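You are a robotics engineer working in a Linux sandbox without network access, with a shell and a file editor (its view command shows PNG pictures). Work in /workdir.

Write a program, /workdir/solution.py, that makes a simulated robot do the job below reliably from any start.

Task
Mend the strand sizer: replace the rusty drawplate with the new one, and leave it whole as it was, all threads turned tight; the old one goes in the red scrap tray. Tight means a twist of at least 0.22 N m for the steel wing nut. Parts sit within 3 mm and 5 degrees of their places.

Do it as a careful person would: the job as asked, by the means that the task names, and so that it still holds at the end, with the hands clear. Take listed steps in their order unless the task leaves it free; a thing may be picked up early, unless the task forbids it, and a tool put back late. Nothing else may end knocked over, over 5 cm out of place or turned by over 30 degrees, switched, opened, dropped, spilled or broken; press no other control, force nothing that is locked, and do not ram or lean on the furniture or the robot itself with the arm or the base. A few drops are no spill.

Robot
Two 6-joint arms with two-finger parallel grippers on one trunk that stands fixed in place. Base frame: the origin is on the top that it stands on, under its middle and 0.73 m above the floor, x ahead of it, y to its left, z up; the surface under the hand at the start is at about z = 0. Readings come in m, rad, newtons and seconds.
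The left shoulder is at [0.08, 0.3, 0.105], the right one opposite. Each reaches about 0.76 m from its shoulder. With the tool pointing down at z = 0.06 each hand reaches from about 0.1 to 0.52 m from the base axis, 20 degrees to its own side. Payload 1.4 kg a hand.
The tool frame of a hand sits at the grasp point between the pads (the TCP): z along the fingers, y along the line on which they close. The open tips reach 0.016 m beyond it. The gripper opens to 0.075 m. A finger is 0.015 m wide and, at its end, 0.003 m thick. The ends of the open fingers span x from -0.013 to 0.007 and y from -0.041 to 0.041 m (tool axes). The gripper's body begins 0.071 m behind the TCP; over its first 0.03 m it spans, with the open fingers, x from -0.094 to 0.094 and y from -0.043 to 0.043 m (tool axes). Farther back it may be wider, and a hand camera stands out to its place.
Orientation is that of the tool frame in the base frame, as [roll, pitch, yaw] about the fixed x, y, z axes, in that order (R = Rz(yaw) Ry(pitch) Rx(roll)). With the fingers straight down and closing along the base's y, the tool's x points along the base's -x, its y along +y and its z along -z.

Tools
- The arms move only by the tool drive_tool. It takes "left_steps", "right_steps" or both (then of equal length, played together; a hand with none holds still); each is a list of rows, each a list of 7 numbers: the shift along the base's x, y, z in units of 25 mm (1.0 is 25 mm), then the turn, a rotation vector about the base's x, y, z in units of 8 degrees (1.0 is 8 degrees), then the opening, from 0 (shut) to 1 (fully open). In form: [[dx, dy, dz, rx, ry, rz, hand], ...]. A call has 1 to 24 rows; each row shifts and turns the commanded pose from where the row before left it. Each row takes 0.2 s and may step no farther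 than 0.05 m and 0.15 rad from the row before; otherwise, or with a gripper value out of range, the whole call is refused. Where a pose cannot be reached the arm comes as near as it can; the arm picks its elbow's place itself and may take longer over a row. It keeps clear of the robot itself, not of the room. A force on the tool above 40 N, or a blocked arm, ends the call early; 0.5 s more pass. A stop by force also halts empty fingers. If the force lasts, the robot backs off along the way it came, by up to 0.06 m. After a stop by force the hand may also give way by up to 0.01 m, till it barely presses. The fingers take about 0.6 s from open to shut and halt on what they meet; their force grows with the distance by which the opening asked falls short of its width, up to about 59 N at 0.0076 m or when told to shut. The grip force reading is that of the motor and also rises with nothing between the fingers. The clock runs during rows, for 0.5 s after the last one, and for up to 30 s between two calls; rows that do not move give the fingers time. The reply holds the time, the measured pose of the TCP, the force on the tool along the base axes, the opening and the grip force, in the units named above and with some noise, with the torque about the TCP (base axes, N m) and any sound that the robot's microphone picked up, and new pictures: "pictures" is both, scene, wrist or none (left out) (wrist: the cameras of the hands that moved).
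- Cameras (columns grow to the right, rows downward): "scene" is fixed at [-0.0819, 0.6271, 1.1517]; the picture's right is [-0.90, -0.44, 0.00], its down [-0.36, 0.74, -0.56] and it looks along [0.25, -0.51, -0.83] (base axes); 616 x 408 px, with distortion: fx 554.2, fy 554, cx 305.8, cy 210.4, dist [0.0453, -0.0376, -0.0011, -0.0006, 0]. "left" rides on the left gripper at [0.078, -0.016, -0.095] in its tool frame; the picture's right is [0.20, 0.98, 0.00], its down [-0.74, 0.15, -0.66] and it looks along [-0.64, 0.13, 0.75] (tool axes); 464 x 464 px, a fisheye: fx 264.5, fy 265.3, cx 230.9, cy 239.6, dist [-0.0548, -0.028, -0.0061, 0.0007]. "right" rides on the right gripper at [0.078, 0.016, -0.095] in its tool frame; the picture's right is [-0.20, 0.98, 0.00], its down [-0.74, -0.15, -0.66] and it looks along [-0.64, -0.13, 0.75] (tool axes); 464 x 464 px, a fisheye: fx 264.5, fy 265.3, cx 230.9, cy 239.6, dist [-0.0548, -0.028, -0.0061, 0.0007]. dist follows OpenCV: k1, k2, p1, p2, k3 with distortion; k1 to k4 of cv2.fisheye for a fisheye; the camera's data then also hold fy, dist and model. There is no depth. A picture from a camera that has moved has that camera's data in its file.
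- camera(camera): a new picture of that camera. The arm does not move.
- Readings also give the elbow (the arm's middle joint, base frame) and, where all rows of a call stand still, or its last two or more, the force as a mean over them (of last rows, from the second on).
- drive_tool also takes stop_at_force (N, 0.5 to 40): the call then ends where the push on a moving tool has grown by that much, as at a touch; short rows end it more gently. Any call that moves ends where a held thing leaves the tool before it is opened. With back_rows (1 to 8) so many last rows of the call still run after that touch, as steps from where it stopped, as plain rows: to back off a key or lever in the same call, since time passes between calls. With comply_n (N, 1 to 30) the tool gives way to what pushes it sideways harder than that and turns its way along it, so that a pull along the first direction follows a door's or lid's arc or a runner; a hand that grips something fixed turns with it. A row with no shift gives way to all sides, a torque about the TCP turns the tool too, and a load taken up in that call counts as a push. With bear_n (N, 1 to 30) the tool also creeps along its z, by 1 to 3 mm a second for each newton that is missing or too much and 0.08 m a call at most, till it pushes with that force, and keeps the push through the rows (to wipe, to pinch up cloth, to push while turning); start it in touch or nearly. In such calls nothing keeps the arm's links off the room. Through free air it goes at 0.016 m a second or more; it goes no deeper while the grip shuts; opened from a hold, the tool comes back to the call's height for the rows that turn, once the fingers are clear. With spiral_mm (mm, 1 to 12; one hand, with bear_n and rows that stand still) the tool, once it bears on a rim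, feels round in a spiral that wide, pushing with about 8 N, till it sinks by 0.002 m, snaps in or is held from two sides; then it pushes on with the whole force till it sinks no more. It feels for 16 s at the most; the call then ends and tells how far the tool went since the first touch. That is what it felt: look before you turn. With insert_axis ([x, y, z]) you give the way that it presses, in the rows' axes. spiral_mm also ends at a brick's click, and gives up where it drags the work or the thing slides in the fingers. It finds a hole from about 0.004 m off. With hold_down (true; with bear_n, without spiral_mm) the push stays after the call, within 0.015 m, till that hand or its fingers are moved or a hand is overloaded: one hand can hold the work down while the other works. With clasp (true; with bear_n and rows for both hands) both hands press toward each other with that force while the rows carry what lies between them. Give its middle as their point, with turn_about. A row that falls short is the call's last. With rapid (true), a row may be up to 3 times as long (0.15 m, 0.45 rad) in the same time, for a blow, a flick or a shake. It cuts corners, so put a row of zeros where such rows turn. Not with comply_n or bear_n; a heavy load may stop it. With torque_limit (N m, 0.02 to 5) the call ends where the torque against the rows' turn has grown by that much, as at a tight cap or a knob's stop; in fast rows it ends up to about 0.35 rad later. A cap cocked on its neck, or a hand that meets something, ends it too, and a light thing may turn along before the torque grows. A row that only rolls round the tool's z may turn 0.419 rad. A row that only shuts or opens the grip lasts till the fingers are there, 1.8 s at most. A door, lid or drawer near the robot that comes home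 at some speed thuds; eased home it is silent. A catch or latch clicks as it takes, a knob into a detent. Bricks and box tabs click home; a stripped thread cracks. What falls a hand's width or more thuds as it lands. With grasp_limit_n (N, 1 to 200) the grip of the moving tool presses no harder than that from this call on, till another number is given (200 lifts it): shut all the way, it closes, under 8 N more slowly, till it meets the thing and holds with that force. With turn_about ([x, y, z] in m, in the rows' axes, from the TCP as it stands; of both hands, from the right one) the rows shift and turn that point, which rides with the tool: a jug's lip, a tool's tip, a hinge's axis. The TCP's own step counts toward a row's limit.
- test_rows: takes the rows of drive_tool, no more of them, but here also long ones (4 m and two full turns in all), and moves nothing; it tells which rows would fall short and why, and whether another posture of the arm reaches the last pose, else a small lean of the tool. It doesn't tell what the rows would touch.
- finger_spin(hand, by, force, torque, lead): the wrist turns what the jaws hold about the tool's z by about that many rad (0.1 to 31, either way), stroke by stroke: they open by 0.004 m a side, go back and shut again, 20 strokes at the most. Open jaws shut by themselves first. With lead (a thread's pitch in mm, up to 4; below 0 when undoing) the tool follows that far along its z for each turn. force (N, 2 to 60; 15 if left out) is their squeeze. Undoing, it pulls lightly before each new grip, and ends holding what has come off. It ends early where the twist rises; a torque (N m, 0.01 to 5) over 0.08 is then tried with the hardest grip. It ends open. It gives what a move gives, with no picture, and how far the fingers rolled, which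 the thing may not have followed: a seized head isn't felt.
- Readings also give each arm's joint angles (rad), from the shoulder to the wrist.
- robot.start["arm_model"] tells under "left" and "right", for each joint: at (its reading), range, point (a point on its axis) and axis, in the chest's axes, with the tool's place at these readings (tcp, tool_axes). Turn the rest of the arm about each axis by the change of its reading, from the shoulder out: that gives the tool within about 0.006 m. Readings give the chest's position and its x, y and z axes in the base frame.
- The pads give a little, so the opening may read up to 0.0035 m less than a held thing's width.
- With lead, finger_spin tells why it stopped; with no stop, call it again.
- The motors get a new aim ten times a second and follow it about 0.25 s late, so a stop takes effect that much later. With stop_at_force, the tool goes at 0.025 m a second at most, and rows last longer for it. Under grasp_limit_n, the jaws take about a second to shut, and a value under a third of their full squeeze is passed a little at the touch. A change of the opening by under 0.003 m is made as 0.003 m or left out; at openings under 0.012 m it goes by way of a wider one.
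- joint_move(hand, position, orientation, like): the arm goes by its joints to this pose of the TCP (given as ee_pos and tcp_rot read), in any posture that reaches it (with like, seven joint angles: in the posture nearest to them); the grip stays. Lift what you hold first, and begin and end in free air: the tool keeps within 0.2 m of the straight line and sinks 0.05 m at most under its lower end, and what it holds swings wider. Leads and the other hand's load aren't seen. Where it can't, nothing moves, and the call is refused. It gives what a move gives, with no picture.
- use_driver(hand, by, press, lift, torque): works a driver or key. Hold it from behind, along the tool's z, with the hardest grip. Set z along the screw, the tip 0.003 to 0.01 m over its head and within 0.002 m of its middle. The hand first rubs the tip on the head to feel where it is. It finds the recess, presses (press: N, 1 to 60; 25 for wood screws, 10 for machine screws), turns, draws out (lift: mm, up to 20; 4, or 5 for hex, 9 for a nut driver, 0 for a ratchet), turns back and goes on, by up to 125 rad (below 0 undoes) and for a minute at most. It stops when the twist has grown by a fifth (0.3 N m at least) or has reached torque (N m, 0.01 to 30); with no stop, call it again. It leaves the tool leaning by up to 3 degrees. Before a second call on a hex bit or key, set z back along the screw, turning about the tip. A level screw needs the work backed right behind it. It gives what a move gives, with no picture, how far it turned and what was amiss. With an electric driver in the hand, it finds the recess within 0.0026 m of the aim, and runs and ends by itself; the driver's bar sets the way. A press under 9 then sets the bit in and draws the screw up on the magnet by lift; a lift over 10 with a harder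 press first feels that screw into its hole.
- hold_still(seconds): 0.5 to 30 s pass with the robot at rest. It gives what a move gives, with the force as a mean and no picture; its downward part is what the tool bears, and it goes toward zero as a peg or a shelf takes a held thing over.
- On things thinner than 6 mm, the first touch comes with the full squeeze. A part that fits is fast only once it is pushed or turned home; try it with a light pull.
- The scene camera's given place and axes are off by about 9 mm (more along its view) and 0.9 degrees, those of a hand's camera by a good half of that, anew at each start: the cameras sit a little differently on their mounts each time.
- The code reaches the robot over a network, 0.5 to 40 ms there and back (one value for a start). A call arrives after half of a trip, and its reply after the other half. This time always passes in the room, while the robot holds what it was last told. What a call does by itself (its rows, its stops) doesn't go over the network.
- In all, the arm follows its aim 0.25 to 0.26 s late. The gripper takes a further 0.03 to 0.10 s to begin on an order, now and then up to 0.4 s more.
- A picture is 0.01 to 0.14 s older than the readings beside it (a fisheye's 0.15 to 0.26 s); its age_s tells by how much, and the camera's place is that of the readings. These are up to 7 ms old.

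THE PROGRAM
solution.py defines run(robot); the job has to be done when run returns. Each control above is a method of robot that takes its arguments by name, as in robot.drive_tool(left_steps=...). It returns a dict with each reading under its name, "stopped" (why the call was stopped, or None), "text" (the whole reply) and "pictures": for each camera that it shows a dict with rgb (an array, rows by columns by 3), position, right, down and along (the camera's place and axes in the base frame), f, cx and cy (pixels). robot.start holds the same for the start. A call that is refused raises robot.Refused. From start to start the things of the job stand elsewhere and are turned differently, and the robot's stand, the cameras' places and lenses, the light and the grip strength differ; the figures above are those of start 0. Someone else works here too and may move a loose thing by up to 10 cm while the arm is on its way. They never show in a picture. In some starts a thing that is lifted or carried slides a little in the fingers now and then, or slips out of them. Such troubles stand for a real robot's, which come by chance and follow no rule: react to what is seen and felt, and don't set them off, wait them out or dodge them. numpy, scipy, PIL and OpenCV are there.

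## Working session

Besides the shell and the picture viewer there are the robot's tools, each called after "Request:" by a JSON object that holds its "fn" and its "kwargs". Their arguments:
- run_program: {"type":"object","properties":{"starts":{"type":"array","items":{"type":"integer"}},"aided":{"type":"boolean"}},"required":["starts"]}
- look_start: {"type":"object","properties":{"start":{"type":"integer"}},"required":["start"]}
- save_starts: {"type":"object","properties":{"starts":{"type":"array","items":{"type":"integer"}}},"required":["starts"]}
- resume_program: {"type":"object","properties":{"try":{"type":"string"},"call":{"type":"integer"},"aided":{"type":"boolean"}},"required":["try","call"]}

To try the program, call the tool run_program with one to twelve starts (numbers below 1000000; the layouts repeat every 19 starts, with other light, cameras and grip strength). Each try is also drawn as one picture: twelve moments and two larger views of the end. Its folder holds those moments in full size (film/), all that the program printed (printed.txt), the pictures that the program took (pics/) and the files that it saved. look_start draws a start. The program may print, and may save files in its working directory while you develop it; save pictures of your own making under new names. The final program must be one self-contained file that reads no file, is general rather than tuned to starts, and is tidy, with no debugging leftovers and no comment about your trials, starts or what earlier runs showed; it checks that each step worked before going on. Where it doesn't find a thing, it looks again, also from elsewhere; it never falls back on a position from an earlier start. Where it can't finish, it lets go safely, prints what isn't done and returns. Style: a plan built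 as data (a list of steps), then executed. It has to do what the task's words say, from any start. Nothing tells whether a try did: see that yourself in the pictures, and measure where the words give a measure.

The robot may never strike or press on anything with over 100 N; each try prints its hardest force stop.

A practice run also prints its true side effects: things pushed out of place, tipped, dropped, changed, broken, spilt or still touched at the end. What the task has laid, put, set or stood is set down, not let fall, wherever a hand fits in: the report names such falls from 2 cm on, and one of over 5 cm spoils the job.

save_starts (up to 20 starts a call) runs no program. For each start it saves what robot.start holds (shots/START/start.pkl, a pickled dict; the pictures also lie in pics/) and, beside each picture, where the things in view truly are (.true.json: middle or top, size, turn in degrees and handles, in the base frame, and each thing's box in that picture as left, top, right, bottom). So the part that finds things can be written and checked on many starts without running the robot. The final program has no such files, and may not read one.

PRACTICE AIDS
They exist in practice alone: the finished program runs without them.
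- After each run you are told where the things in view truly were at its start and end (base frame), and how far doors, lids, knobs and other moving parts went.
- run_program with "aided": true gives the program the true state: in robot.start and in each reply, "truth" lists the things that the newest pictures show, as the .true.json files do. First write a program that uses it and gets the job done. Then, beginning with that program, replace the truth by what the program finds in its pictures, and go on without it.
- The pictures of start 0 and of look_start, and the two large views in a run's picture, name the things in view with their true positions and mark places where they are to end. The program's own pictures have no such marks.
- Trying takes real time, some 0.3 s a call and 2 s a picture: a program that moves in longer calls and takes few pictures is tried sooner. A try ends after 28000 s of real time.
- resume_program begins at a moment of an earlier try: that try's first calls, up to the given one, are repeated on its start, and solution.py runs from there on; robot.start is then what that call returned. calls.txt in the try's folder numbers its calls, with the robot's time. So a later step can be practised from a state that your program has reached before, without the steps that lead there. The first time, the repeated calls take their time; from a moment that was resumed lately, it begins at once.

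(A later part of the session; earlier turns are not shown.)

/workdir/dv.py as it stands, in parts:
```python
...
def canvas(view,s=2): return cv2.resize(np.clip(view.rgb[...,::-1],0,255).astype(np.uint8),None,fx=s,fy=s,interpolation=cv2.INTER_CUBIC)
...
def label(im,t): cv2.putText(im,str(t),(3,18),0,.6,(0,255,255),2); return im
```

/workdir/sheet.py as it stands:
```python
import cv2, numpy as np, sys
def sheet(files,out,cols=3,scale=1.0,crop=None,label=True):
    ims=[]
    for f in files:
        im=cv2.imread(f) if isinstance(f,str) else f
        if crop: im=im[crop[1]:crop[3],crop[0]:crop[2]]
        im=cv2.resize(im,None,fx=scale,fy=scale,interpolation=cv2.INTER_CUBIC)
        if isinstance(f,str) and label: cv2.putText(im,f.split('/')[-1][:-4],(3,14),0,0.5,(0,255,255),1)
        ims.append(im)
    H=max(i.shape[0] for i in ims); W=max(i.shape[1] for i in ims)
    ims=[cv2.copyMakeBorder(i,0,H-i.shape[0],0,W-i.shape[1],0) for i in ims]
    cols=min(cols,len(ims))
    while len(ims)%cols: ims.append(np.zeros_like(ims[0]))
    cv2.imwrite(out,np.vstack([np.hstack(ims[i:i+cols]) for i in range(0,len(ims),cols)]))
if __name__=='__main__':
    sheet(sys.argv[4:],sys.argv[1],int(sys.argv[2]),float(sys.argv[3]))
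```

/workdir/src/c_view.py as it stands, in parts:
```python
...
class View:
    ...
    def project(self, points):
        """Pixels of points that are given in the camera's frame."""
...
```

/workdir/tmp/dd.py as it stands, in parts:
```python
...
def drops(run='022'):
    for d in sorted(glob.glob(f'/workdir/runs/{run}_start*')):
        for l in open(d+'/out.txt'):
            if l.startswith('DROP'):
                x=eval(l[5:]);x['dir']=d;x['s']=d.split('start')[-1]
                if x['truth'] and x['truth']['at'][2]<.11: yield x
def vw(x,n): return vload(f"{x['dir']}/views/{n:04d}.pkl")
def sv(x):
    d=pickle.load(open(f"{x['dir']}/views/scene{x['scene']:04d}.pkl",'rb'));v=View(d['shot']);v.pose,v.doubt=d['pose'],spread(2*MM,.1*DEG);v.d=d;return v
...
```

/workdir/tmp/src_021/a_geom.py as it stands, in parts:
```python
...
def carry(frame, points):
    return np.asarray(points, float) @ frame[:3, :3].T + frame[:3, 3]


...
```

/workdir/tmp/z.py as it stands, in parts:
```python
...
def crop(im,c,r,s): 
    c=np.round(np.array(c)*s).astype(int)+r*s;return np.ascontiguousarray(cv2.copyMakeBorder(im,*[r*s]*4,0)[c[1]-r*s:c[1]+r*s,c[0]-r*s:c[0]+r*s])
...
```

```bash
cd /workdir && cat dev.py drops.py solution.py tmp/dd.py ed.py show.sh stats.py; nproc; free -g
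```

```text
"""dev harness: runs PLAN steps with checkpoints, logs and overlays"""
from dv import *
import os, traceback, g_job, f_bench, c_view
from g_job import *
SKIP=('left_','right_','chest','clock','right joints','left joints','stops so','taken')
class Rec:
    def __init__(s,robot,n0=0): s.robot=robot;s.start=robot.start;s.Refused=robot.Refused;s.log=[('start',{},robot.start)];s.truth=robot.start.get('truth');s.n=n0;s.clock=0
    def __getattr__(s,n):
        def f(**k):
            r=getattr(s.robot,n)(**k);s.n+=1;s.log.append((n,k,{a:b for a,b in r.items() if a!='pictures' or KEEP}));s.clock=r.get('clock',s.clock)
            if r.get('truth'): s.truth=r['truth']
            ex=[l for l in r['text'].split('\n') if l and not l.startswith(SKIP)]
            if ex and n!='camera': print('   !',s.n,[e[:95] for e in ex])
            return r
        return f
KEEP=False
G=dict(R=None,fits=[],view=None,job=None,origin=None)
_fit=Fit.__init__
def fit_init(self,view,*a,**k):
    _fit(self,view,*a,**k);self.view=view;G['fits'].append(self)
Fit.__init__=fit_init
def flush():
    v=G['view']
    if v is None: return
    im=canvas(v,2);best={}
    for f in G['fits']:
        if f.view is v and hasattr(f,'good'):
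            k=len(f.outline.view.size)*0+f.nplanes
            if k not in best or f.match>=best[k].match: best[k]=f
    for f in best.values(): drawfit(im,f)
    cv2.imwrite(f'v{v.n:04d}.jpg',label(im,f'{v.n} '+' '.join(f'{f.match:.2f}/{f.count}' for f in best.values())))
    G['fits']=[];G['view']=None
def fit_init2(self,view,shape,*a,**k):
    self.nplanes=len(shape.planes);fit_init(self,view,shape,*a,**k)
Fit.__init__=fit_init2
_pic=Arm.picture
def picture(self):
    flush();r=self.robot.camera(camera=self.side)['pictures'][self.side];v=View(r);v.n=G['R'].n;G['view']=v;v.shot=r;return v
Arm.picture=picture
_sv=Mover.scene_view
def scene_view(self):
    flush();v=_sv(self);v.n=G['R'].n;G['view']=v;return v
Mover.scene_view=scene_view
_look=Bench.look
def look(self,arm):
    t0=arm.tool;h0=arm.held;v=_look(self,arm)
    s=f'  look {v.n} {arm.side} tool {arm.tool[:3,3]*1000} located {getattr(v,"located",None)} jump {np.r_[(arm.tool-t0)[:3,3]*1000,np.degrees(rotvec(arm.tool@inv(t0)))]}'
    if arm.load: s+=f'\n       felt {getattr(v,"felt",None)} held {arm.held[:3,3]*1000} change {mmdeg(six_of(inv(h0)@arm.held))} at {mmdeg(six_of(arm.tool@arm.held))}'
    print(s);truth()
    os.makedirs('views',exist_ok=True)
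    pickle.dump(dict(shot=v.shot,pose=v.pose,doubt=v.doubt,hand=arm.hand,gap=arm.gap,side=arm.side,load=arm.load and arm.load.name,held=arm.held,
        places={t.name:t.place for t in self.things()},mounted={p.name:p.mounted for p in self.parts.values()},truth=G['R'].truth,origin=G['origin']),open(f'views/{v.n:04d}.pkl','wb'))
    return v
Bench.look=look
def truth():
    R=G['R']
    if not R.truth: return
    if G['origin'] is None:
        c=[t['centre'] for t in R.truth if t['name']=='green clamp bar']
        if c: G['origin']=np.array([c[0][0],c[0][1],0])
    if G['origin'] is None: return
    now={(t['name'][-9:],*np.round((np.array(t['centre'])-G['origin'])*1000).astype(int).tolist(),t['yaw'],t['tilt']) for t in R.truth if 'centre' in t}
    seen=G.setdefault('seen',set());new=now-seen;seen|=now
    if new: print('       truth',sorted(new))
def traced(cls,name,show=lambda s,a,r:''):
    old=getattr(cls,name)
    def f(self,*a,**k):
        r=old(self,*a,**k);print(f'  {name} #{G["R"].n} t={G["R"].clock}',show(self,a,r));return r
    setattr(cls,name,f)
def st(arm): return f'tool {arm.tool[:3,3]*1000} roll {np.degrees(arm.polar(arm.tool)[2]):.0f} lag {(arm.reading-arm.aim)[:3,3]*1000} F {arm.force} Tz {arm.torque[2]:.2f} gap {arm.gap*1000:.1f}'
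traced(Handler,'choose',lambda s,a,r:f'{a[0].name} {r[0].side} {r[1][:3,3]*1000} lean {np.degrees(slant(r[1])):.0f} yaw {np.degrees(heading(-r[1][:3,0])):.0f}')
traced(Handler,'parking',lambda s,a,r:f'{a[1].name} {mmdeg(six_of(r))}')
traced(Handler,'lower',lambda s,a,r:f'above {r*1000:.1f} '+st(a[0]))
traced(Handler,'lift',lambda s,a,r:st(a[0]))
traced(Mover,'go',lambda s,a,r:st(a[0]))
traced(Job,'stroke',lambda s,a,r:f'{r} z {a[1].place[2,3]*1000:.1f} '+st(a[0]))
traced(Job,'comes_off',lambda s,a,r:f'{r} '+st(a[0]))
traced(Job,'tighten',lambda s,a,r:st(a[0]))
traced(Arm,'settle',lambda s,a,r:f'miss {s.miss(a[0])*1000:.1f} '+st(s))
for nm in ('follow','find','follow_nut','seated'): traced(Bench,nm,lambda s,a,r:f'{a[1].name} {r} '+(f'{mmdeg(six_of(a[1].place))}' if a[1].place is not None else ''))
def save(job,name):
    rs=[(a,a.robot,a.reply) for a in job.arms];R=job.robot;job.robot=None
    for a,_,r in rs: a.robot=None;a.reply={k:v for k,v in r.items() if k!='pictures'}
    pickle.dump((job,R.n,G['origin']),open(name,'wb'));job.robot=R
    for a,_,r in rs: a.robot=R;a.reply=r
def load(name,robot):
    job,n,G['origin']=pickle.load(open(name,'rb'));R=Rec(robot,n);job.robot=R
    fresh=Bench()
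    if not hasattr(job.bench,'leaflet'): job.bench.leaflet=fresh.leaflet
    for old,new in zip([job.bench.sizer,job.bench.robot,job.bench.tray,job.bench.rack,*job.bench.parts.values()],[fresh.sizer,fresh.robot,fresh.tray,fresh.rack,*fresh.parts.values()]):
        keep={k:v for k,v in old.__dict__.items() if k in('place','mounted')};old.__dict__.update(new.__dict__);old.__dict__.update(keep)
    for a in job.arms: a.robot=R
    return job,R
def run_steps(robot,first=0,last=99,ck=None,extra=None):
    sys.stdout=open('out.txt','w',buffering=1);t0=time.time()
    if ck: job,R=load(f'/workdir/runs/{ck}/ck{first}.pkl',robot)
    else: R=Rec(robot);job=None
    G['R']=R;truth()
    try:
        job=job or Job(R)
        if extra: extra(job,R)
        else:
          for i,(step,name) in list(enumerate(PLAN))[first:last]:
            print(f'== {i} {step} {name} call {R.n} t={R.clock} real {time.time()-t0:.0f}')
            if hasattr(job,'attempt'):
                if not job.attempt(step,name): print('GAVE UP',i,step,name,file=sys.__stdout__);break
            else: getattr(job,step)(*([job.bench.parts[name]] if name else []))
            save(job,f'ck{i+1}.pkl')
    except Exception as e:
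        traceback.print_exc(file=sys.stdout);print('FAILED',repr(e),file=sys.__stdout__)
    finally:
        flush();print('real',time.time()-t0,'cpu',time.process_time());pickle.dump(R.log,open('log.pkl','wb'));sys.stdout=sys.__stdout__
        if job: save(job,'end.pkl')
"""dev: let parts go in mid air, and photograph how they lie"""
import dev
from dev import *
NAME={'nut':'steel wing nut','lar':'brass collar','bar':'green clamp bar'}
def tname(p): return {'rusty plate':'rusty drawplate','new plate':'new drawplate'}.get(p.name) or NAME[p.name[-3:]]
class Gone(Exception): pass
def let_go(job,arm,goal,rng,low=.25):
    """travel toward goal, opening the fingers on the way"""
    part=arm.load;old=arm.drive;late=rng.random()<low
    def drive(aims,grips=None,**k):
        across=np.linalg.norm((aims[-1]-arm.aim)[:2,3])>.02;down=(aims[-1]-arm.aim)[2,3]<-.02 and not across
        if (across and not late) or down:
            row=int(rng.integers(0,max(1,len(aims)-1)));n=min(len(aims),row+2)
            old(aims[:n],[arm.grip]*row+[(part.width+.012)/.075]*(n-row),**k);raise Gone
        return old(aims,grips,**k)
    arm.drive=drive
    try: job.travel(arm,goal);arm.open(part.width+.012)
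    except Gone: pass
    finally: del arm.drive
    print('LET GO',part.name,'at',arm.tool[:3,3]*1000)
def photograph(job,R,arm,part,known):
    arm.load=None;part.place=None;found=[None]
    def note():
        for t in R.truth or []:
            if t['name']==tname(part):
                c=np.array(t['centre'])-G['origin']
                if all(np.linalg.norm(c-k)>.008 for k in known) and not any(p.mounted and np.linalg.norm(c-carry(p.place,[0,0,p.size[2]/2]))<.008 for p in job.bench.parts.values() if tname(p)==tname(part)): found[0]=(c,t)
    ns=[]
    job.recover()
    for a in job.arms:
        if not a.resting: job.rest(a)
    shot=R.camera(camera='scene')['pictures']['scene'];note()
    pickle.dump(dict(shot=shot,pose=job.scene,truth=R.truth,origin=G['origin'],places={t.name:t.place for t in job.bench.things()},mounted={p.name:p.mounted for p in job.bench.parts.values()}),open(f'views/scene{R.n:04d}.pkl','wb'));sn=R.n
    for v in job.sweep(arm): note();ns.append(v.n)
    if found[0] is not None and found[0][0][2]>-.01:
        c=found[0][0];a=min(job.arms,key=lambda a:a.polar(pose(c))[1])
        for roll in (-60,0,60):
            for h in np.arange(.05,.17,.01):
                if h<c[2]+.04+.03*(not part.round): continue
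                tool=a.at_polar(h,*a.polar(pose(c))[:2],roll*DEG)
                tool=shifted(tool,-tool[:3,0]*.02)
                if a.strain(tool)<.2 and job.bench.clearance(swept([tool],a.gap))>.015:
                    job.travel(a,tool);ns.append(job.bench.look(a).n);note();break
        known.append(found[0][0])
    print('DROP',repr(dict(part=part.name,scene=sn,views=ns,truth=found[0] and dict(found[0][1],at=found[0][0].round(4).tolist()))))
def scenario(job,R):
    rng=np.random.default_rng(int(os.getcwd().split('start')[-1]));b=job.bench;known=[]
    job.survey();print('leaflet',mmdeg(six_of(b.leaflet.place)))
    def park(arm):
        part=arm.load
        let_go(job,arm,shifted(job.parking(arm,part,arm.held)@inv(arm.held),EZ*.02),rng);photograph(job,R,arm,part,known)
    job.park=park
    for step,name in PLAN[1:6]:
        try: getattr(job,step)(b.parts[name])
        except Trouble as e: print('TROUBLE',e);job.recover()
    for name in ('rusty plate','new plate'):
        part=b.parts[name]
        try:
            arm=job.take(part,job.freed(part))
            if name[0]=='r': job.sidestep(arm);goal=shifted(b.tray.place,EZ*.04)@inv(arm.held)
            else: goal=shifted(job.freed(part,.01),EX*-.045)@inv(arm.held)
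            let_go(job,arm,goal,rng,0);photograph(job,R,arm,part,known)
        except Trouble as e: print('TROUBLE',e);job.recover()
    del job.park
import sys; sys.path.insert(0,'/workdir')
import dev, drops
def run(robot): dev.run_steps(robot,extra=drops.scenario)
from z import *
import glob
def drops(run='022'):
    for d in sorted(glob.glob(f'/workdir/runs/{run}_start*')):
        for l in open(d+'/out.txt'):
            if l.startswith('DROP'):
                x=eval(l[5:]);x['dir']=d;x['s']=d.split('start')[-1]
                if x['truth'] and x['truth']['at'][2]<.11: yield x
def vw(x,n): return vload(f"{x['dir']}/views/{n:04d}.pkl")
def sv(x):
    d=pickle.load(open(f"{x['dir']}/views/scene{x['scene']:04d}.pkl",'rb'));v=View(d['shot']);v.pose,v.doubt=d['pose'],spread(2*MM,.1*DEG);v.d=d;return v
if __name__=='__main__':
    ims=[]
    for x in drops():
        if not x['part'].endswith(sys.argv[1]): continue
        r=int(sys.argv[2]);z=int(sys.argv[3])
        for n in x['views'][3:5]:
            v=vw(x,n);ims.append(label(crop(canvas(v,z),v.project(carry(inv(v.pose),x['truth']['at'])),r,z),f"{x['s']}/{n} t{x['truth']['tilt']}"))
    sheet(ims,'tmp/a.png',int(sys.argv[4]))
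def sub(p,a,b):
    p=p if '/' in p or p.endswith('.py') else {'a':'src/a_geom.py','b':'src/b_solids.py','c':'src/c_view.py','d':'src/d_things.py','e':'src/e_arm.py','f':'src/f_bench.py','g':'src/g_job.py'}[p]
    s=open(p).read();assert s.count(a)==1,(p,s.count(a),a);open(p,'w').write(s.replace(a,b))
def cut(p,a,b,new):
    """replace from marker a up to (not including) marker b"""
    p=p if '/' in p or p.endswith('.py') else {'a':'src/a_geom.py','b':'src/b_solids.py','c':'src/c_view.py','d':'src/d_things.py','e':'src/e_arm.py','f':'src/f_bench.py','g':'src/g_job.py'}[p]
    s=open(p).read();assert s.count(a)==1,(p,s.count(a),a);i=s.index(a);j=s.index(b,i+1) if b else len(s);open(p,'w').write(s[:i]+new+s[j:])
#!/bin/bash
# show.sh rundir [from-pattern [to-pattern]]
sed -n "/${2:-==}/,/${3:-^real}/p" runs/$1/out.txt | grep -v 'File\|\^\^\|~~~' | sed "s/[\"']stopped in row \([0-9]*\) [^:]*: the force on the tool changed.*/touch \1/; s/  */ /g; s/\[ /[/g; s/ \]/]/g" | cut -c1-190
import sys,re,glob,numpy as np
for d in sorted(glob.glob(f'runs/{sys.argv[1]}_start*')):
    L=open(d+'/out.txt').read().split('\n');step='';out=[]
    nl=nf=0
    for i,l in enumerate(L):
        if l.startswith('=='): step=' '.join(l.split()[1:5])[:24]
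        if l.strip().startswith('look'):
            n=l.split()[1];nl+=1;nf+='located False' in l
        if 'felt' in l:
            ch=np.array(re.search(r'change \[([^\]]*)\]',l).group(1).split(),float)
            f=l.split()[1]
            if f!='True' or abs(ch[:3]).max()>1.3 or abs(ch[3:5]).max()>1.5: out.append(f'   {step} #{n} felt {f} {ch}')
        if re.match(r'\s*(follow|follow_nut|seated) #',l) and 'False' in l: out.append(f'   {step} '+' '.join(l.split()[:7]))
    print(d,'looks',nl,'unlocated',nf);print('\n'.join(out))
2
               total        used        free      shared  buff/cache   available
Mem:               3           0           3           0           0           3
Swap:              0           0           0
```

```bash
cd /workdir && ls runs | tail -30; ls runs/021_start45 | grep -v '^v[0-9]' | head -30; cat tmp/z.py dv.py; grep -n "DROP" runs/022_start*/out.txt | sed 's/.*start//' | cut -c1-230 | head -90
```

```text
017_start3
018_start11
018_start2
018_start3
019_start2
020_start3
021_start38
021_start39
021_start40
021_start42
021_start43
021_start45
021_start46
021_start47
021_start48
021_start49
021_start51
021_start53
022_start57
022_start58
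022_start59
022_start60
022_start61
022_start63
022_start64
022_start65
022_start68
022_start69
022_start70
022_start74
calls.txt
ck1.pkl
ck10.pkl
ck11.pkl
ck12.pkl
ck13.pkl
ck14.pkl
ck2.pkl
ck3.pkl
ck4.pkl
ck5.pkl
ck6.pkl
ck7.pkl
ck8.pkl
ck9.pkl
end.pkl
film
film.png
log.pkl
out.txt
pics
printed.txt
solution.py
views
import sys; sys.path.insert(0,'/workdir')
from dv import *
from f_bench import *
def vload(p):
    d=pickle.load(open(p,'rb'));v=View(d['shot']);v.pose,v.doubt=d['pose'],d['doubt'];v.blinds=[(fingers(d['gap']),d['hand']),(PALM,d['hand'])];v.d=d;return v
def crop(im,c,r,s): 
    c=np.round(np.array(c)*s).astype(int)+r*s;return np.ascontiguousarray(cv2.copyMakeBorder(im,*[r*s]*4,0)[c[1]-r*s:c[1]+r*s,c[0]-r*s:c[0]+r*s])
if __name__=='__main__':
    ims=[]
    for n in (20,23,25,83,86,93):
        v=vload(f'runs/017_start3/views/{n:04d}.pkl');d=v.d
        P=d['hand']@d['held'] if d['load'] else inv(v.pose)@d['places']['right wing nut']
        ims.append(crop(canvas(v,5),v.project(carry(P,[0,0,.012])),58,5))
    sheet(ims,'tmp/a.png',3)
import sys; sys.path[:0]=['/workdir/src','/workdir']
import pickle, time
from c_view import *
from sheet import sheet
np.set_printoptions(precision=2,suppress=True,linewidth=170)
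def toolpose(r,h): return pose(r[h+'_ee_pos'],Rotation.from_euler('xyz',r[h+'_tcp_rot']).as_matrix())
def canvas(view,s=2): return cv2.resize(np.clip(view.rgb[...,::-1],0,255).astype(np.uint8),None,fx=s,fy=s,interpolation=cv2.INTER_CUBIC)
def dots(im,px,col,s=2,r=1):
    for p in px: cv2.circle(im,tuple(np.round(((p+.5)*s-.5)*16).astype(int).tolist()),int(r*16),col,-1,cv2.LINE_AA,4)
def drawshape(im,view,shape,place,others=(),col=(255,0,255),s=2,r=0.7):
    o=Outline(view,shape,place,others,margin=0.5); dots(im,o.pixels(place),col,s,r)
def drawfit(im,f,s=2,r=0.8):
    if not hasattr(f,'good'): return
    px=f.outline.pixels(f.place); dots(im,px[f.good],(0,255,0),s,r); dots(im,px[~f.good],(0,0,255),s,r)
def mmdeg(x): return np.r_[x[:3]*1000,np.degrees(x[3:])]
def label(im,t): cv2.putText(im,str(t),(3,18),0,.6,(0,255,255),2); return im
57/out.txt:68:DROP {'part': 'right wing nut', 'scene': 83, 'views': [86, 88, 90, 93, 96, 99], 'truth': {'name': 'steel wing nut', 'centre': [0.171, -0.162, 0.012], 'size': [0.049, 0.019, 0.023], 'yaw': 114.0, 'tilt': 0, 'foot_top_
57/out.txt:113:DROP {'part': 'left wing nut', 'scene': 163, 'views': [166, 168, 170, 173, 176, 178], 'truth': {'name': 'steel wing nut', 'centre': [0.297, 0.041, 0.012], 'size': [0.049, 0.019, 0.023], 'yaw': -38.0, 'tilt': 0, 'foo
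57/out.txt:138:DROP {'part': 'left collar', 'scene': 194, 'views': [197, 199, 201, 204, 207], 'truth': {'name': 'brass collar', 'centre': [0.133, 0.033, 0.011], 'size': [0.021, 0.022, 0.014], 'yaw': -98.0, 'tilt': 90, 'foot_top_z'
57/out.txt:165:DROP {'part': 'right collar', 'scene': 227, 'views': [230, 232, 234, 237, 240], 'truth': {'name': 'brass collar', 'centre': [0.147, -0.109, 0.007], 'size': [0.021, 0.022, 0.014], 'yaw': -90.0, 'tilt': 0, 'foot_top_z
57/out.txt:191:DROP {'part': 'clamp bar', 'scene': 256, 'views': [259, 261, 263, 266, 268], 'truth': {'name': 'green clamp bar', 'centre': [0.134, -0.035, 0.029], 'size': [0.184, 0.034, 0.016], 'yaw': -77.0, 'tilt': 87, 'foot_top_
57/out.txt:234:DROP {'part': 'new plate', 'scene': 300, 'views': [303, 305, 307, 310, 314], 'truth': {'name': 'new drawplate', 'centre': [0.197, -0.308, 0.017], 'size': [0.11, 0.003, 0.055], 'yaw': 85.0, 'tilt': 70, 'foot_top_z': 
58/out.txt:68:DROP {'part': 'right wing nut', 'scene': 83, 'views': [86, 88, 90, 93, 96, 99], 'truth': {'name': 'steel wing nut', 'centre': [0.172, -0.104, 0.012], 'size': [0.049, 0.019, 0.023], 'yaw': -91.0, 'tilt': 0, 'foot_top_
58/out.txt:114:DROP {'part': 'left wing nut', 'scene': 165, 'views': [168, 170, 172, 178, 180, 183], 'truth': {'name': 'steel wing nut', 'centre': [0.323, -0.034, 0.01], 'size': [0.049, 0.019, 0.023], 'yaw': 110.0, 'tilt': 90, 'fo
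58/out.txt:141:DROP {'part': 'left collar', 'scene': 202, 'views': [205, 207, 209, 212, 215], 'truth': {'name': 'brass collar', 'centre': [0.364, 0.006, 0.011], 'size': [0.021, 0.022, 0.014], 'yaw': -134.0, 'tilt': 90, 'foot_top_z
58/out.txt:171:DROP {'part': 'right collar', 'scene': 234, 'views': [237, 239, 241, 244, 247, 250], 'truth': {'name': 'brass collar', 'centre': [0.062, -0.155, 0.007], 'size': [0.021, 0.022, 0.014], 'yaw': -88.0, 'tilt': 0, 'foot_
58/out.txt:192:DROP {'part': 'clamp bar', 'scene': 266, 'views': [269, 271, 273], 'truth': {'name': 'green clamp bar', 'centre': [0.069, -0.039, 0.017], 'size': [0.184, 0.034, 0.016], 'yaw': -106.0, 'tilt': 90, 'foot_top_z': [0.0,
59/out.txt:67:DROP {'part': 'right wing nut', 'scene': 81, 'views': [84, 86, 88, 91, 94, 97], 'truth': {'name': 'steel wing nut', 'centre': [0.236, -0.008, 0.036], 'size': [0.049, 0.019, 0.023], 'yaw': -71.0, 'tilt': 0, 'foot_top_
59/out.txt:110:DROP {'part': 'left wing nut', 'scene': 159, 'views': [162, 164, 166, 169, 172, 175], 'truth': {'name': 'steel wing nut', 'centre': [0.18, 0.126, 0.012], 'size': [0.049, 0.019, 0.023], 'yaw': -119.0, 'tilt': 0, 'foo
59/out.txt:138:DROP {'part': 'left collar', 'scene': 191, 'views': [194, 196, 198, 201, 204, 207], 'truth': {'name': 'brass collar', 'centre': [0.202, 0.086, 0.007], 'size': [0.021, 0.022, 0.014], 'yaw': 75.0, 'tilt': 0, 'foot_top
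59/out.txt:167:DROP {'part': 'right collar', 'scene': 227, 'views': [230, 232, 234, 237, 240, 243], 'truth': {'name': 'brass collar', 'centre': [0.181, -0.011, 0.007], 'size': [0.021, 0.022, 0.014], 'yaw': -90.0, 'tilt': 0, 'foot_
59/out.txt:195:DROP {'part': 'clamp bar', 'scene': 264, 'views': [267, 269, 271, 274, 276, 278], 'truth': {'name': 'green clamp bar', 'centre': [0.175, 0.06, 0.016], 'size': [0.184, 0.034, 0.016], 'yaw': -89.0, 'tilt': 5, 'foot_to
59/out.txt:222:DROP {'part': 'rusty plate', 'scene': 297, 'views': [300, 302, 304, 307, 309, 311], 'truth': {'name': 'rusty drawplate', 'centre': [0.274, 0.333, 0.005], 'size': [0.11, 0.003, 0.055], 'yaw': -88.0, 'tilt': 90, 'foot
59/out.txt:251:DROP {'part': 'new plate', 'scene': 331, 'views': [334, 336, 338, 341, 343, 345], 'truth': {'name': 'new drawplate', 'centre': [0.21, -0.086, 0.004], 'size': [0.11, 0.003, 0.055], 'yaw': -60.0, 'tilt': 90, 'foot_top
60/out.txt:67:DROP {'part': 'right wing nut', 'scene': 82, 'views': [85, 87, 89, 92, 95, 98], 'truth': {'name': 'steel wing nut', 'centre': [0.131, -0.109, 0.009], 'size': [0.049, 0.019, 0.023], 'yaw': 89.0, 'tilt': 90, 'foot_top_
60/out.txt:111:DROP {'part': 'left wing nut', 'scene': 163, 'views': [166, 168, 170, 175, 177], 'truth': {'name': 'steel wing nut', 'centre': [0.101, -0.043, 0.008], 'size': [0.049, 0.019, 0.023], 'yaw': -60.0, 'tilt': 122, 'foot_
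60/out.txt:140:DROP {'part': 'left collar', 'scene': 196, 'views': [199, 201, 203, 206, 209, 211], 'truth': {'name': 'brass collar', 'centre': [0.168, 0.027, 0.007], 'size': [0.021, 0.022, 0.014], 'yaw': -90.0, 'tilt': 0, 'foot_to
60/out.txt:169:DROP {'part': 'right collar', 'scene': 230, 'views': [233, 235, 237, 240, 242, 245], 'truth': {'name': 'brass collar', 'centre': [0.167, -0.104, 0.007], 'size': [0.021, 0.022, 0.014], 'yaw': -90.0, 'tilt': 0, 'foot_
60/out.txt:195:DROP {'part': 'clamp bar', 'scene': 262, 'views': [265, 267, 269, 272, 274], 'truth': {'name': 'green clamp bar', 'centre': [0.128, -0.035, 0.018], 'size': [0.184, 0.034, 0.016], 'yaw': -84.0, 'tilt': 6, 'foot_top_z
60/out.txt:239:DROP {'part': 'new plate', 'scene': 305, 'views': [308, 310, 312, 315, 317, 319], 'truth': {'name': 'new drawplate', 'centre': [0.149, -0.046, 0.028], 'size': [0.11, 0.003, 0.055], 'yaw': 177.0, 'tilt': 96, 'foot_to
61/out.txt:68:DROP {'part': 'right wing nut', 'scene': 86, 'views': [89, 91, 93, 96, 99, 102], 'truth': {'name': 'steel wing nut', 'centre': [0.214, -0.057, 0.012], 'size': [0.049, 0.019, 0.023], 'yaw': -78.0, 'tilt': 0, 'foot_top
61/out.txt:113:DROP {'part': 'left wing nut', 'scene': 165, 'views': [168, 170, 172, 175, 178, 180], 'truth': {'name': 'steel wing nut', 'centre': [0.202, 0.005, 0.008], 'size': [0.049, 0.019, 0.023], 'yaw': 137.0, 'tilt': 122, 'f
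61/out.txt:140:DROP {'part': 'left collar', 'scene': 196, 'views': [199, 201, 203, 206, 208, 210], 'truth': {'name': 'brass collar', 'centre': [0.281, 0.083, 0.103], 'size': [0.021, 0.022, 0.014], 'yaw': -86.0, 'tilt': 0, 'foot_to
61/out.txt:168:DROP {'part': 'right collar', 'scene': 229, 'views': [232, 234, 236, 239, 242, 245], 'truth': {'name': 'brass collar', 'centre': [0.241, -0.06, 0.031], 'size': [0.021, 0.022, 0.014], 'yaw': -89.0, 'tilt': 0, 'foot_t
61/out.txt:190:DROP {'part': 'clamp bar', 'scene': 264, 'views': [267, 269, 271], 'truth': {'name': 'green clamp bar', 'centre': [0.281, 0.008, 0.142], 'size': [0.184, 0.034, 0.016], 'yaw': -90.0, 'tilt': 0, 'foot_top_z': [0.134, 
61/out.txt:231:DROP {'part': 'new plate', 'scene': 306, 'views': [309, 311, 313, 316, 318, 320], 'truth': {'name': 'new drawplate', 'centre': [0.28, -0.24, 0.034], 'size': [0.11, 0.003, 0.055], 'yaw': -90.0, 'tilt': 0, 'foot_top_z
63/out.txt:67:DROP {'part': 'right wing nut', 'scene': 83, 'views': [86, 88, 90, 93, 96, 99], 'truth': {'name': 'steel wing nut', 'centre': [0.155, -0.106, 0.012], 'size': [0.049, 0.019, 0.023], 'yaw': -80.0, 'tilt': 0, 'foot_top_
63/out.txt:112:DROP {'part': 'left wing nut', 'scene': 165, 'views': [168, 170, 172, 175, 178], 'truth': {'name': 'steel wing nut', 'centre': [0.121, 0.127, 0.012], 'size': [0.049, 0.019, 0.023], 'yaw': -127.0, 'tilt': 0, 'foot_to
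63/out.txt:148:DROP {'part': 'right collar', 'scene': 207, 'views': [210, 212, 214, 217, 219, 221], 'truth': {'name': 'brass collar', 'centre': [0.236, -0.084, 0.103], 'size': [0.021, 0.022, 0.014], 'yaw': 119.0, 'tilt': 180, 'foo
63/out.txt:174:DROP {'part': 'clamp bar', 'scene': 240, 'views': [243, 245, 247, 250, 252], 'truth': {'name': 'green clamp bar', 'centre': [0.128, -0.04, 0.008], 'size': [0.184, 0.034, 0.016], 'yaw': -90.0, 'tilt': 0, 'foot_top_z'
64/out.txt:69:DROP {'part': 'right wing nut', 'scene': 83, 'views': [86, 88, 90, 93, 96, 99], 'truth': {'name': 'steel wing nut', 'centre': [0.165, -0.147, 0.012], 'size': [0.049, 0.019, 0.023], 'yaw': -83.0, 'tilt': 0, 'foot_top_
64/out.txt:111:DROP {'part': 'left wing nut', 'scene': 159, 'views': [162, 164, 166, 169, 172], 'truth': {'name': 'steel wing nut', 'centre': [0.13, -0.021, 0.012], 'size': [0.049, 0.019, 0.023], 'yaw': -120.0, 'tilt': 0, 'foot_to
64/out.txt:139:DROP {'part': 'left collar', 'scene': 188, 'views': [191, 193, 195, 198, 201, 204], 'truth': {'name': 'brass collar', 'centre': [0.192, -0.02, 0.031], 'size': [0.021, 0.022, 0.014], 'yaw': -90.0, 'tilt': 0, 'foot_to
64/out.txt:166:DROP {'part': 'right collar', 'scene': 221, 'views': [224, 226, 228, 231, 234, 237], 'truth': {'name': 'brass collar', 'centre': [0.13, -0.129, 0.007], 'size': [0.021, 0.022, 0.014], 'yaw': -90.0, 'tilt': 0, 'foot_t
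64/out.txt:190:DROP {'part': 'clamp bar', 'scene': 256, 'views': [259, 261, 263, 266], 'truth': {'name': 'green clamp bar', 'centre': [0.105, -0.032, 0.008], 'size': [0.184, 0.034, 0.016], 'yaw': -134.0, 'tilt': 0, 'foot_top_z': [
65/out.txt:112:DROP {'part': 'left wing nut', 'scene': 166, 'views': [169, 171, 173, 178, 181, 185], 'truth': {'name': 'steel wing nut', 'centre': [0.203, -0.17, 0.01], 'size': [0.049, 0.019, 0.023], 'yaw': 96.0, 'tilt': 90, 'foot
65/out.txt:138:DROP {'part': 'left collar', 'scene': 204, 'views': [207, 209, 211, 214, 217], 'truth': {'name': 'brass collar', 'centre': [0.164, 0.011, 0.007], 'size': [0.021, 0.022, 0.014], 'yaw': -97.0, 'tilt': 0, 'foot_top_z':
65/out.txt:165:DROP {'part': 'right collar', 'scene': 244, 'views': [247, 250, 252, 255, 257], 'truth': {'name': 'brass collar', 'centre': [0.11, -0.128, 0.01], 'size': [0.021, 0.022, 0.014], 'yaw': -78.0, 'tilt': 90, 'foot_top_z'
68/out.txt:68:DROP {'part': 'right wing nut', 'scene': 83, 'views': [86, 88, 90, 93, 96, 99], 'truth': {'name': 'steel wing nut', 'centre': [0.257, -0.308, 0.009], 'size': [0.049, 0.019, 0.023], 'yaw': 40.0, 'tilt': 90, 'foot_top_
68/out.txt:111:DROP {'part': 'left wing nut', 'scene': 163, 'views': [166, 168, 170, 173, 176], 'truth': {'name': 'steel wing nut', 'centre': [0.254, -0.034, 0.012], 'size': [0.049, 0.019, 0.023], 'yaw': -100.0, 'tilt': 0, 'foot_t
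68/out.txt:133:DROP {'part': 'left collar', 'scene': 196, 'views': [199, 201, 203], 'truth': None}
68/out.txt:159:DROP {'part': 'right collar', 'scene': 219, 'views': [222, 224, 226, 229, 233], 'truth': {'name': 'brass collar', 'centre': [0.276, -0.255, 0.007], 'size': [0.021, 0.022, 0.014], 'yaw': 103.0, 'tilt': 0, 'foot_top_z
68/out.txt:185:DROP {'part': 'clamp bar', 'scene': 254, 'views': [257, 259, 261, 264, 268], 'truth': {'name': 'green clamp bar', 'centre': [0.001, -0.171, 0.008], 'size': [0.184, 0.034, 0.016], 'yaw': 6.0, 'tilt': 180, 'foot_top_z
68/out.txt:213:DROP {'part': 'rusty plate', 'scene': 286, 'views': [289, 291, 293, 298, 300, 302], 'truth': {'name': 'rusty drawplate', 'centre': [0.211, 0.146, 0.005], 'size': [0.11, 0.003, 0.055], 'yaw': 73.0, 'tilt': 90, 'foot_
68/out.txt:241:DROP {'part': 'new plate', 'scene': 323, 'views': [326, 328, 330, 333, 337], 'truth': {'name': 'new drawplate', 'centre': [0.183, -0.319, 0.019], 'size': [0.11, 0.003, 0.055], 'yaw': -146.0, 'tilt': 105, 'foot_top_z
69/out.txt:65:DROP {'part': 'right wing nut', 'scene': 80, 'views': [83, 85, 87, 90, 93], 'truth': {'name': 'steel wing nut', 'centre': [0.147, -0.105, 0.012], 'size': [0.049, 0.019, 0.023], 'yaw': -104.0, 'tilt': 0, 'foot_top_z':
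69/out.txt:109:DROP {'part': 'left wing nut', 'scene': 156, 'views': [159, 161, 163, 168, 171], 'truth': {'name': 'steel wing nut', 'centre': [0.134, -0.005, 0.009], 'size': [0.049, 0.019, 0.023], 'yaw': 145.0, 'tilt': 90, 'foot_t
69/out.txt:136:DROP {'part': 'left collar', 'scene': 189, 'views': [192, 194, 196, 199, 202], 'truth': {'name': 'brass collar', 'centre': [0.159, 0.026, 0.007], 'size': [0.021, 0.022, 0.014], 'yaw': -90.0, 'tilt': 0, 'foot_top_z':
69/out.txt:164:DROP {'part': 'right collar', 'scene': 223, 'views': [226, 228, 230, 233, 237, 240], 'truth': {'name': 'brass collar', 'centre': [0.139, -0.134, 0.007], 'size': [0.021, 0.022, 0.014], 'yaw': 93.0, 'tilt': 180, 'foot
69/out.txt:191:DROP {'part': 'clamp bar', 'scene': 259, 'views': [262, 264, 266, 271, 274], 'truth': {'name': 'green clamp bar', 'centre': [0.147, 0.004, 0.025], 'size': [0.184, 0.034, 0.016], 'yaw': -78.0, 'tilt': 9, 'foot_top_z'
70/out.txt:63:DROP {'part': 'right wing nut', 'scene': 79, 'views': [82, 84, 86, 89], 'truth': {'name': 'steel wing nut', 'centre': [0.364, -0.143, 0.008], 'size': [0.049, 0.019, 0.023], 'yaw': -27.0, 'tilt': 122, 'foot_top_z': [-
70/out.txt:107:DROP {'part': 'left wing nut', 'scene': 151, 'views': [154, 156, 158, 163, 165], 'truth': {'name': 'steel wing nut', 'centre': [0.134, 0.01, 0.009], 'size': [0.049, 0.019, 0.023], 'yaw': 124.0, 'tilt': 90, 'foot_top
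70/out.txt:134:DROP {'part': 'left collar', 'scene': 183, 'views': [186, 188, 190, 193, 196], 'truth': {'name': 'brass collar', 'centre': [0.146, -0.096, 0.007], 'size': [0.021, 0.022, 0.014], 'yaw': -77.0, 'tilt': 0, 'foot_top_z'
70/out.txt:162:DROP {'part': 'right collar', 'scene': 212, 'views': [215, 217, 219, 222, 225, 228], 'truth': {'name': 'brass collar', 'centre': [0.309, -0.206, 0.01], 'size': [0.021, 0.022, 0.014], 'yaw': -90.0, 'tilt': 90, 'foot_
70/out.txt:185:DROP {'part': 'clamp bar', 'scene': 245, 'views': [248, 250, 252, 255], 'truth': {'name': 'green clamp bar', 'centre': [0.094, -0.059, 0.017], 'size': [0.184, 0.034, 0.016], 'yaw': -84.0, 'tilt': 90, 'foot_top_z': [
70/out.txt:213:DROP {'part': 'rusty plate', 'scene': 274, 'views': [277, 279, 281, 284, 286, 288], 'truth': {'name': 'rusty drawplate', 'centre': [0.19, -0.156, 0.052], 'size': [0.11, 0.003, 0.055], 'yaw': -90.0, 'tilt': 0, 'foot_
70/out.txt:242:DROP {'part': 'new plate', 'scene': 307, 'views': [310, 312, 314, 317, 319, 322], 'truth': {'name': 'new drawplate', 'centre': [0.23, -0.297, 0.025], 'size': [0.11, 0.003, 0.055], 'yaw': -91.0, 'tilt': 90, 'foot_top
74/out.txt:68:DROP {'part': 'right wing nut', 'scene': 86, 'views': [89, 91, 93, 96, 99, 102], 'truth': {'name': 'steel wing nut', 'centre': [0.174, -0.003, 0.009], 'size': [0.049, 0.019, 0.023], 'yaw': 3.0, 'tilt': 90, 'foot_top_
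74/out.txt:114:DROP {'part': 'left wing nut', 'scene': 164, 'views': [167, 169, 171, 176, 179, 181], 'truth': {'name': 'steel wing nut', 'centre': [0.401, -0.021, 0.009], 'size': [0.049, 0.019, 0.023], 'yaw': 142.0, 'tilt': 90, 'f
74/out.txt:142:DROP {'part': 'left collar', 'scene': 200, 'views': [203, 205, 207, 210, 212, 214], 'truth': {'name': 'brass collar', 'centre': [0.28, 0.083, 0.103], 'size': [0.021, 0.022, 0.014], 'yaw': -61.0, 'tilt': 0, 'foot_top
74/out.txt:171:DROP {'part': 'right collar', 'scene': 233, 'views': [236, 238, 240, 243, 245, 248], 'truth': {'name': 'brass collar', 'centre': [0.391, -0.144, 0.011], 'size': [0.021, 0.022, 0.014], 'yaw': 126.0, 'tilt': 90, 'foot
74/out.txt:199:DROP {'part': 'clamp bar', 'scene': 272, 'views': [275, 277, 279, 282, 284, 286], 'truth': {'name': 'green clamp bar', 'centre': [0.17, 0.012, 0.024], 'size': [0.184, 0.034, 0.016], 'yaw': -91.0, 'tilt': 10, 'foot_t
74/out.txt:227:DROP {'part': 'rusty plate', 'scene': 305, 'views': [308, 310, 312, 315, 318, 320], 'truth': {'name': 'rusty drawplate', 'centre': [0.206, 0.169, 0.001], 'size': [0.11, 0.003, 0.055], 'yaw': -97.0, 'tilt': 90, 'foot
74/out.txt:256:DROP {'part': 'new plate', 'scene': 340, 'views': [343, 345, 347, 350, 352, 354], 'truth': {'name': 'new drawplate', 'centre': [0.342, -0.143, 0.005], 'size': [0.11, 0.003, 0.055], 'yaw': -122.0, 'tilt': 90, 'foot_t
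```

```bash
cd /workdir && cat > tmp/e1.py <<'E'
from dd import *
ims=[]
xs=[x for x in drops() if x['part'].endswith('nut')]
for x in xs[0:24:4]:
    v=sv(x);im=canvas(v,2);p=v.project(carry(inv(v.pose),x['truth']['at']));
    ims.append(label(cv2.resize(crop(im,p,116,2),(464,464)),f"{x['s']} scene t{x['truth']['tilt']}"))
    for n in x['views'][:3]:
        v=vw(x,n);im=canvas(v,1);p=v.project(carry(inv(v.pose),x['truth']['at']));cv2.circle(im,tuple(p.astype(int).tolist()),45,(0,255,255),1);ims.append(label(im,n))
sheet(ims[:12],'tmp/a.png',4);sheet(ims[12:],'tmp/b.png',4)
E
python3 tmp/e1.py
```

```text
(no output)
```

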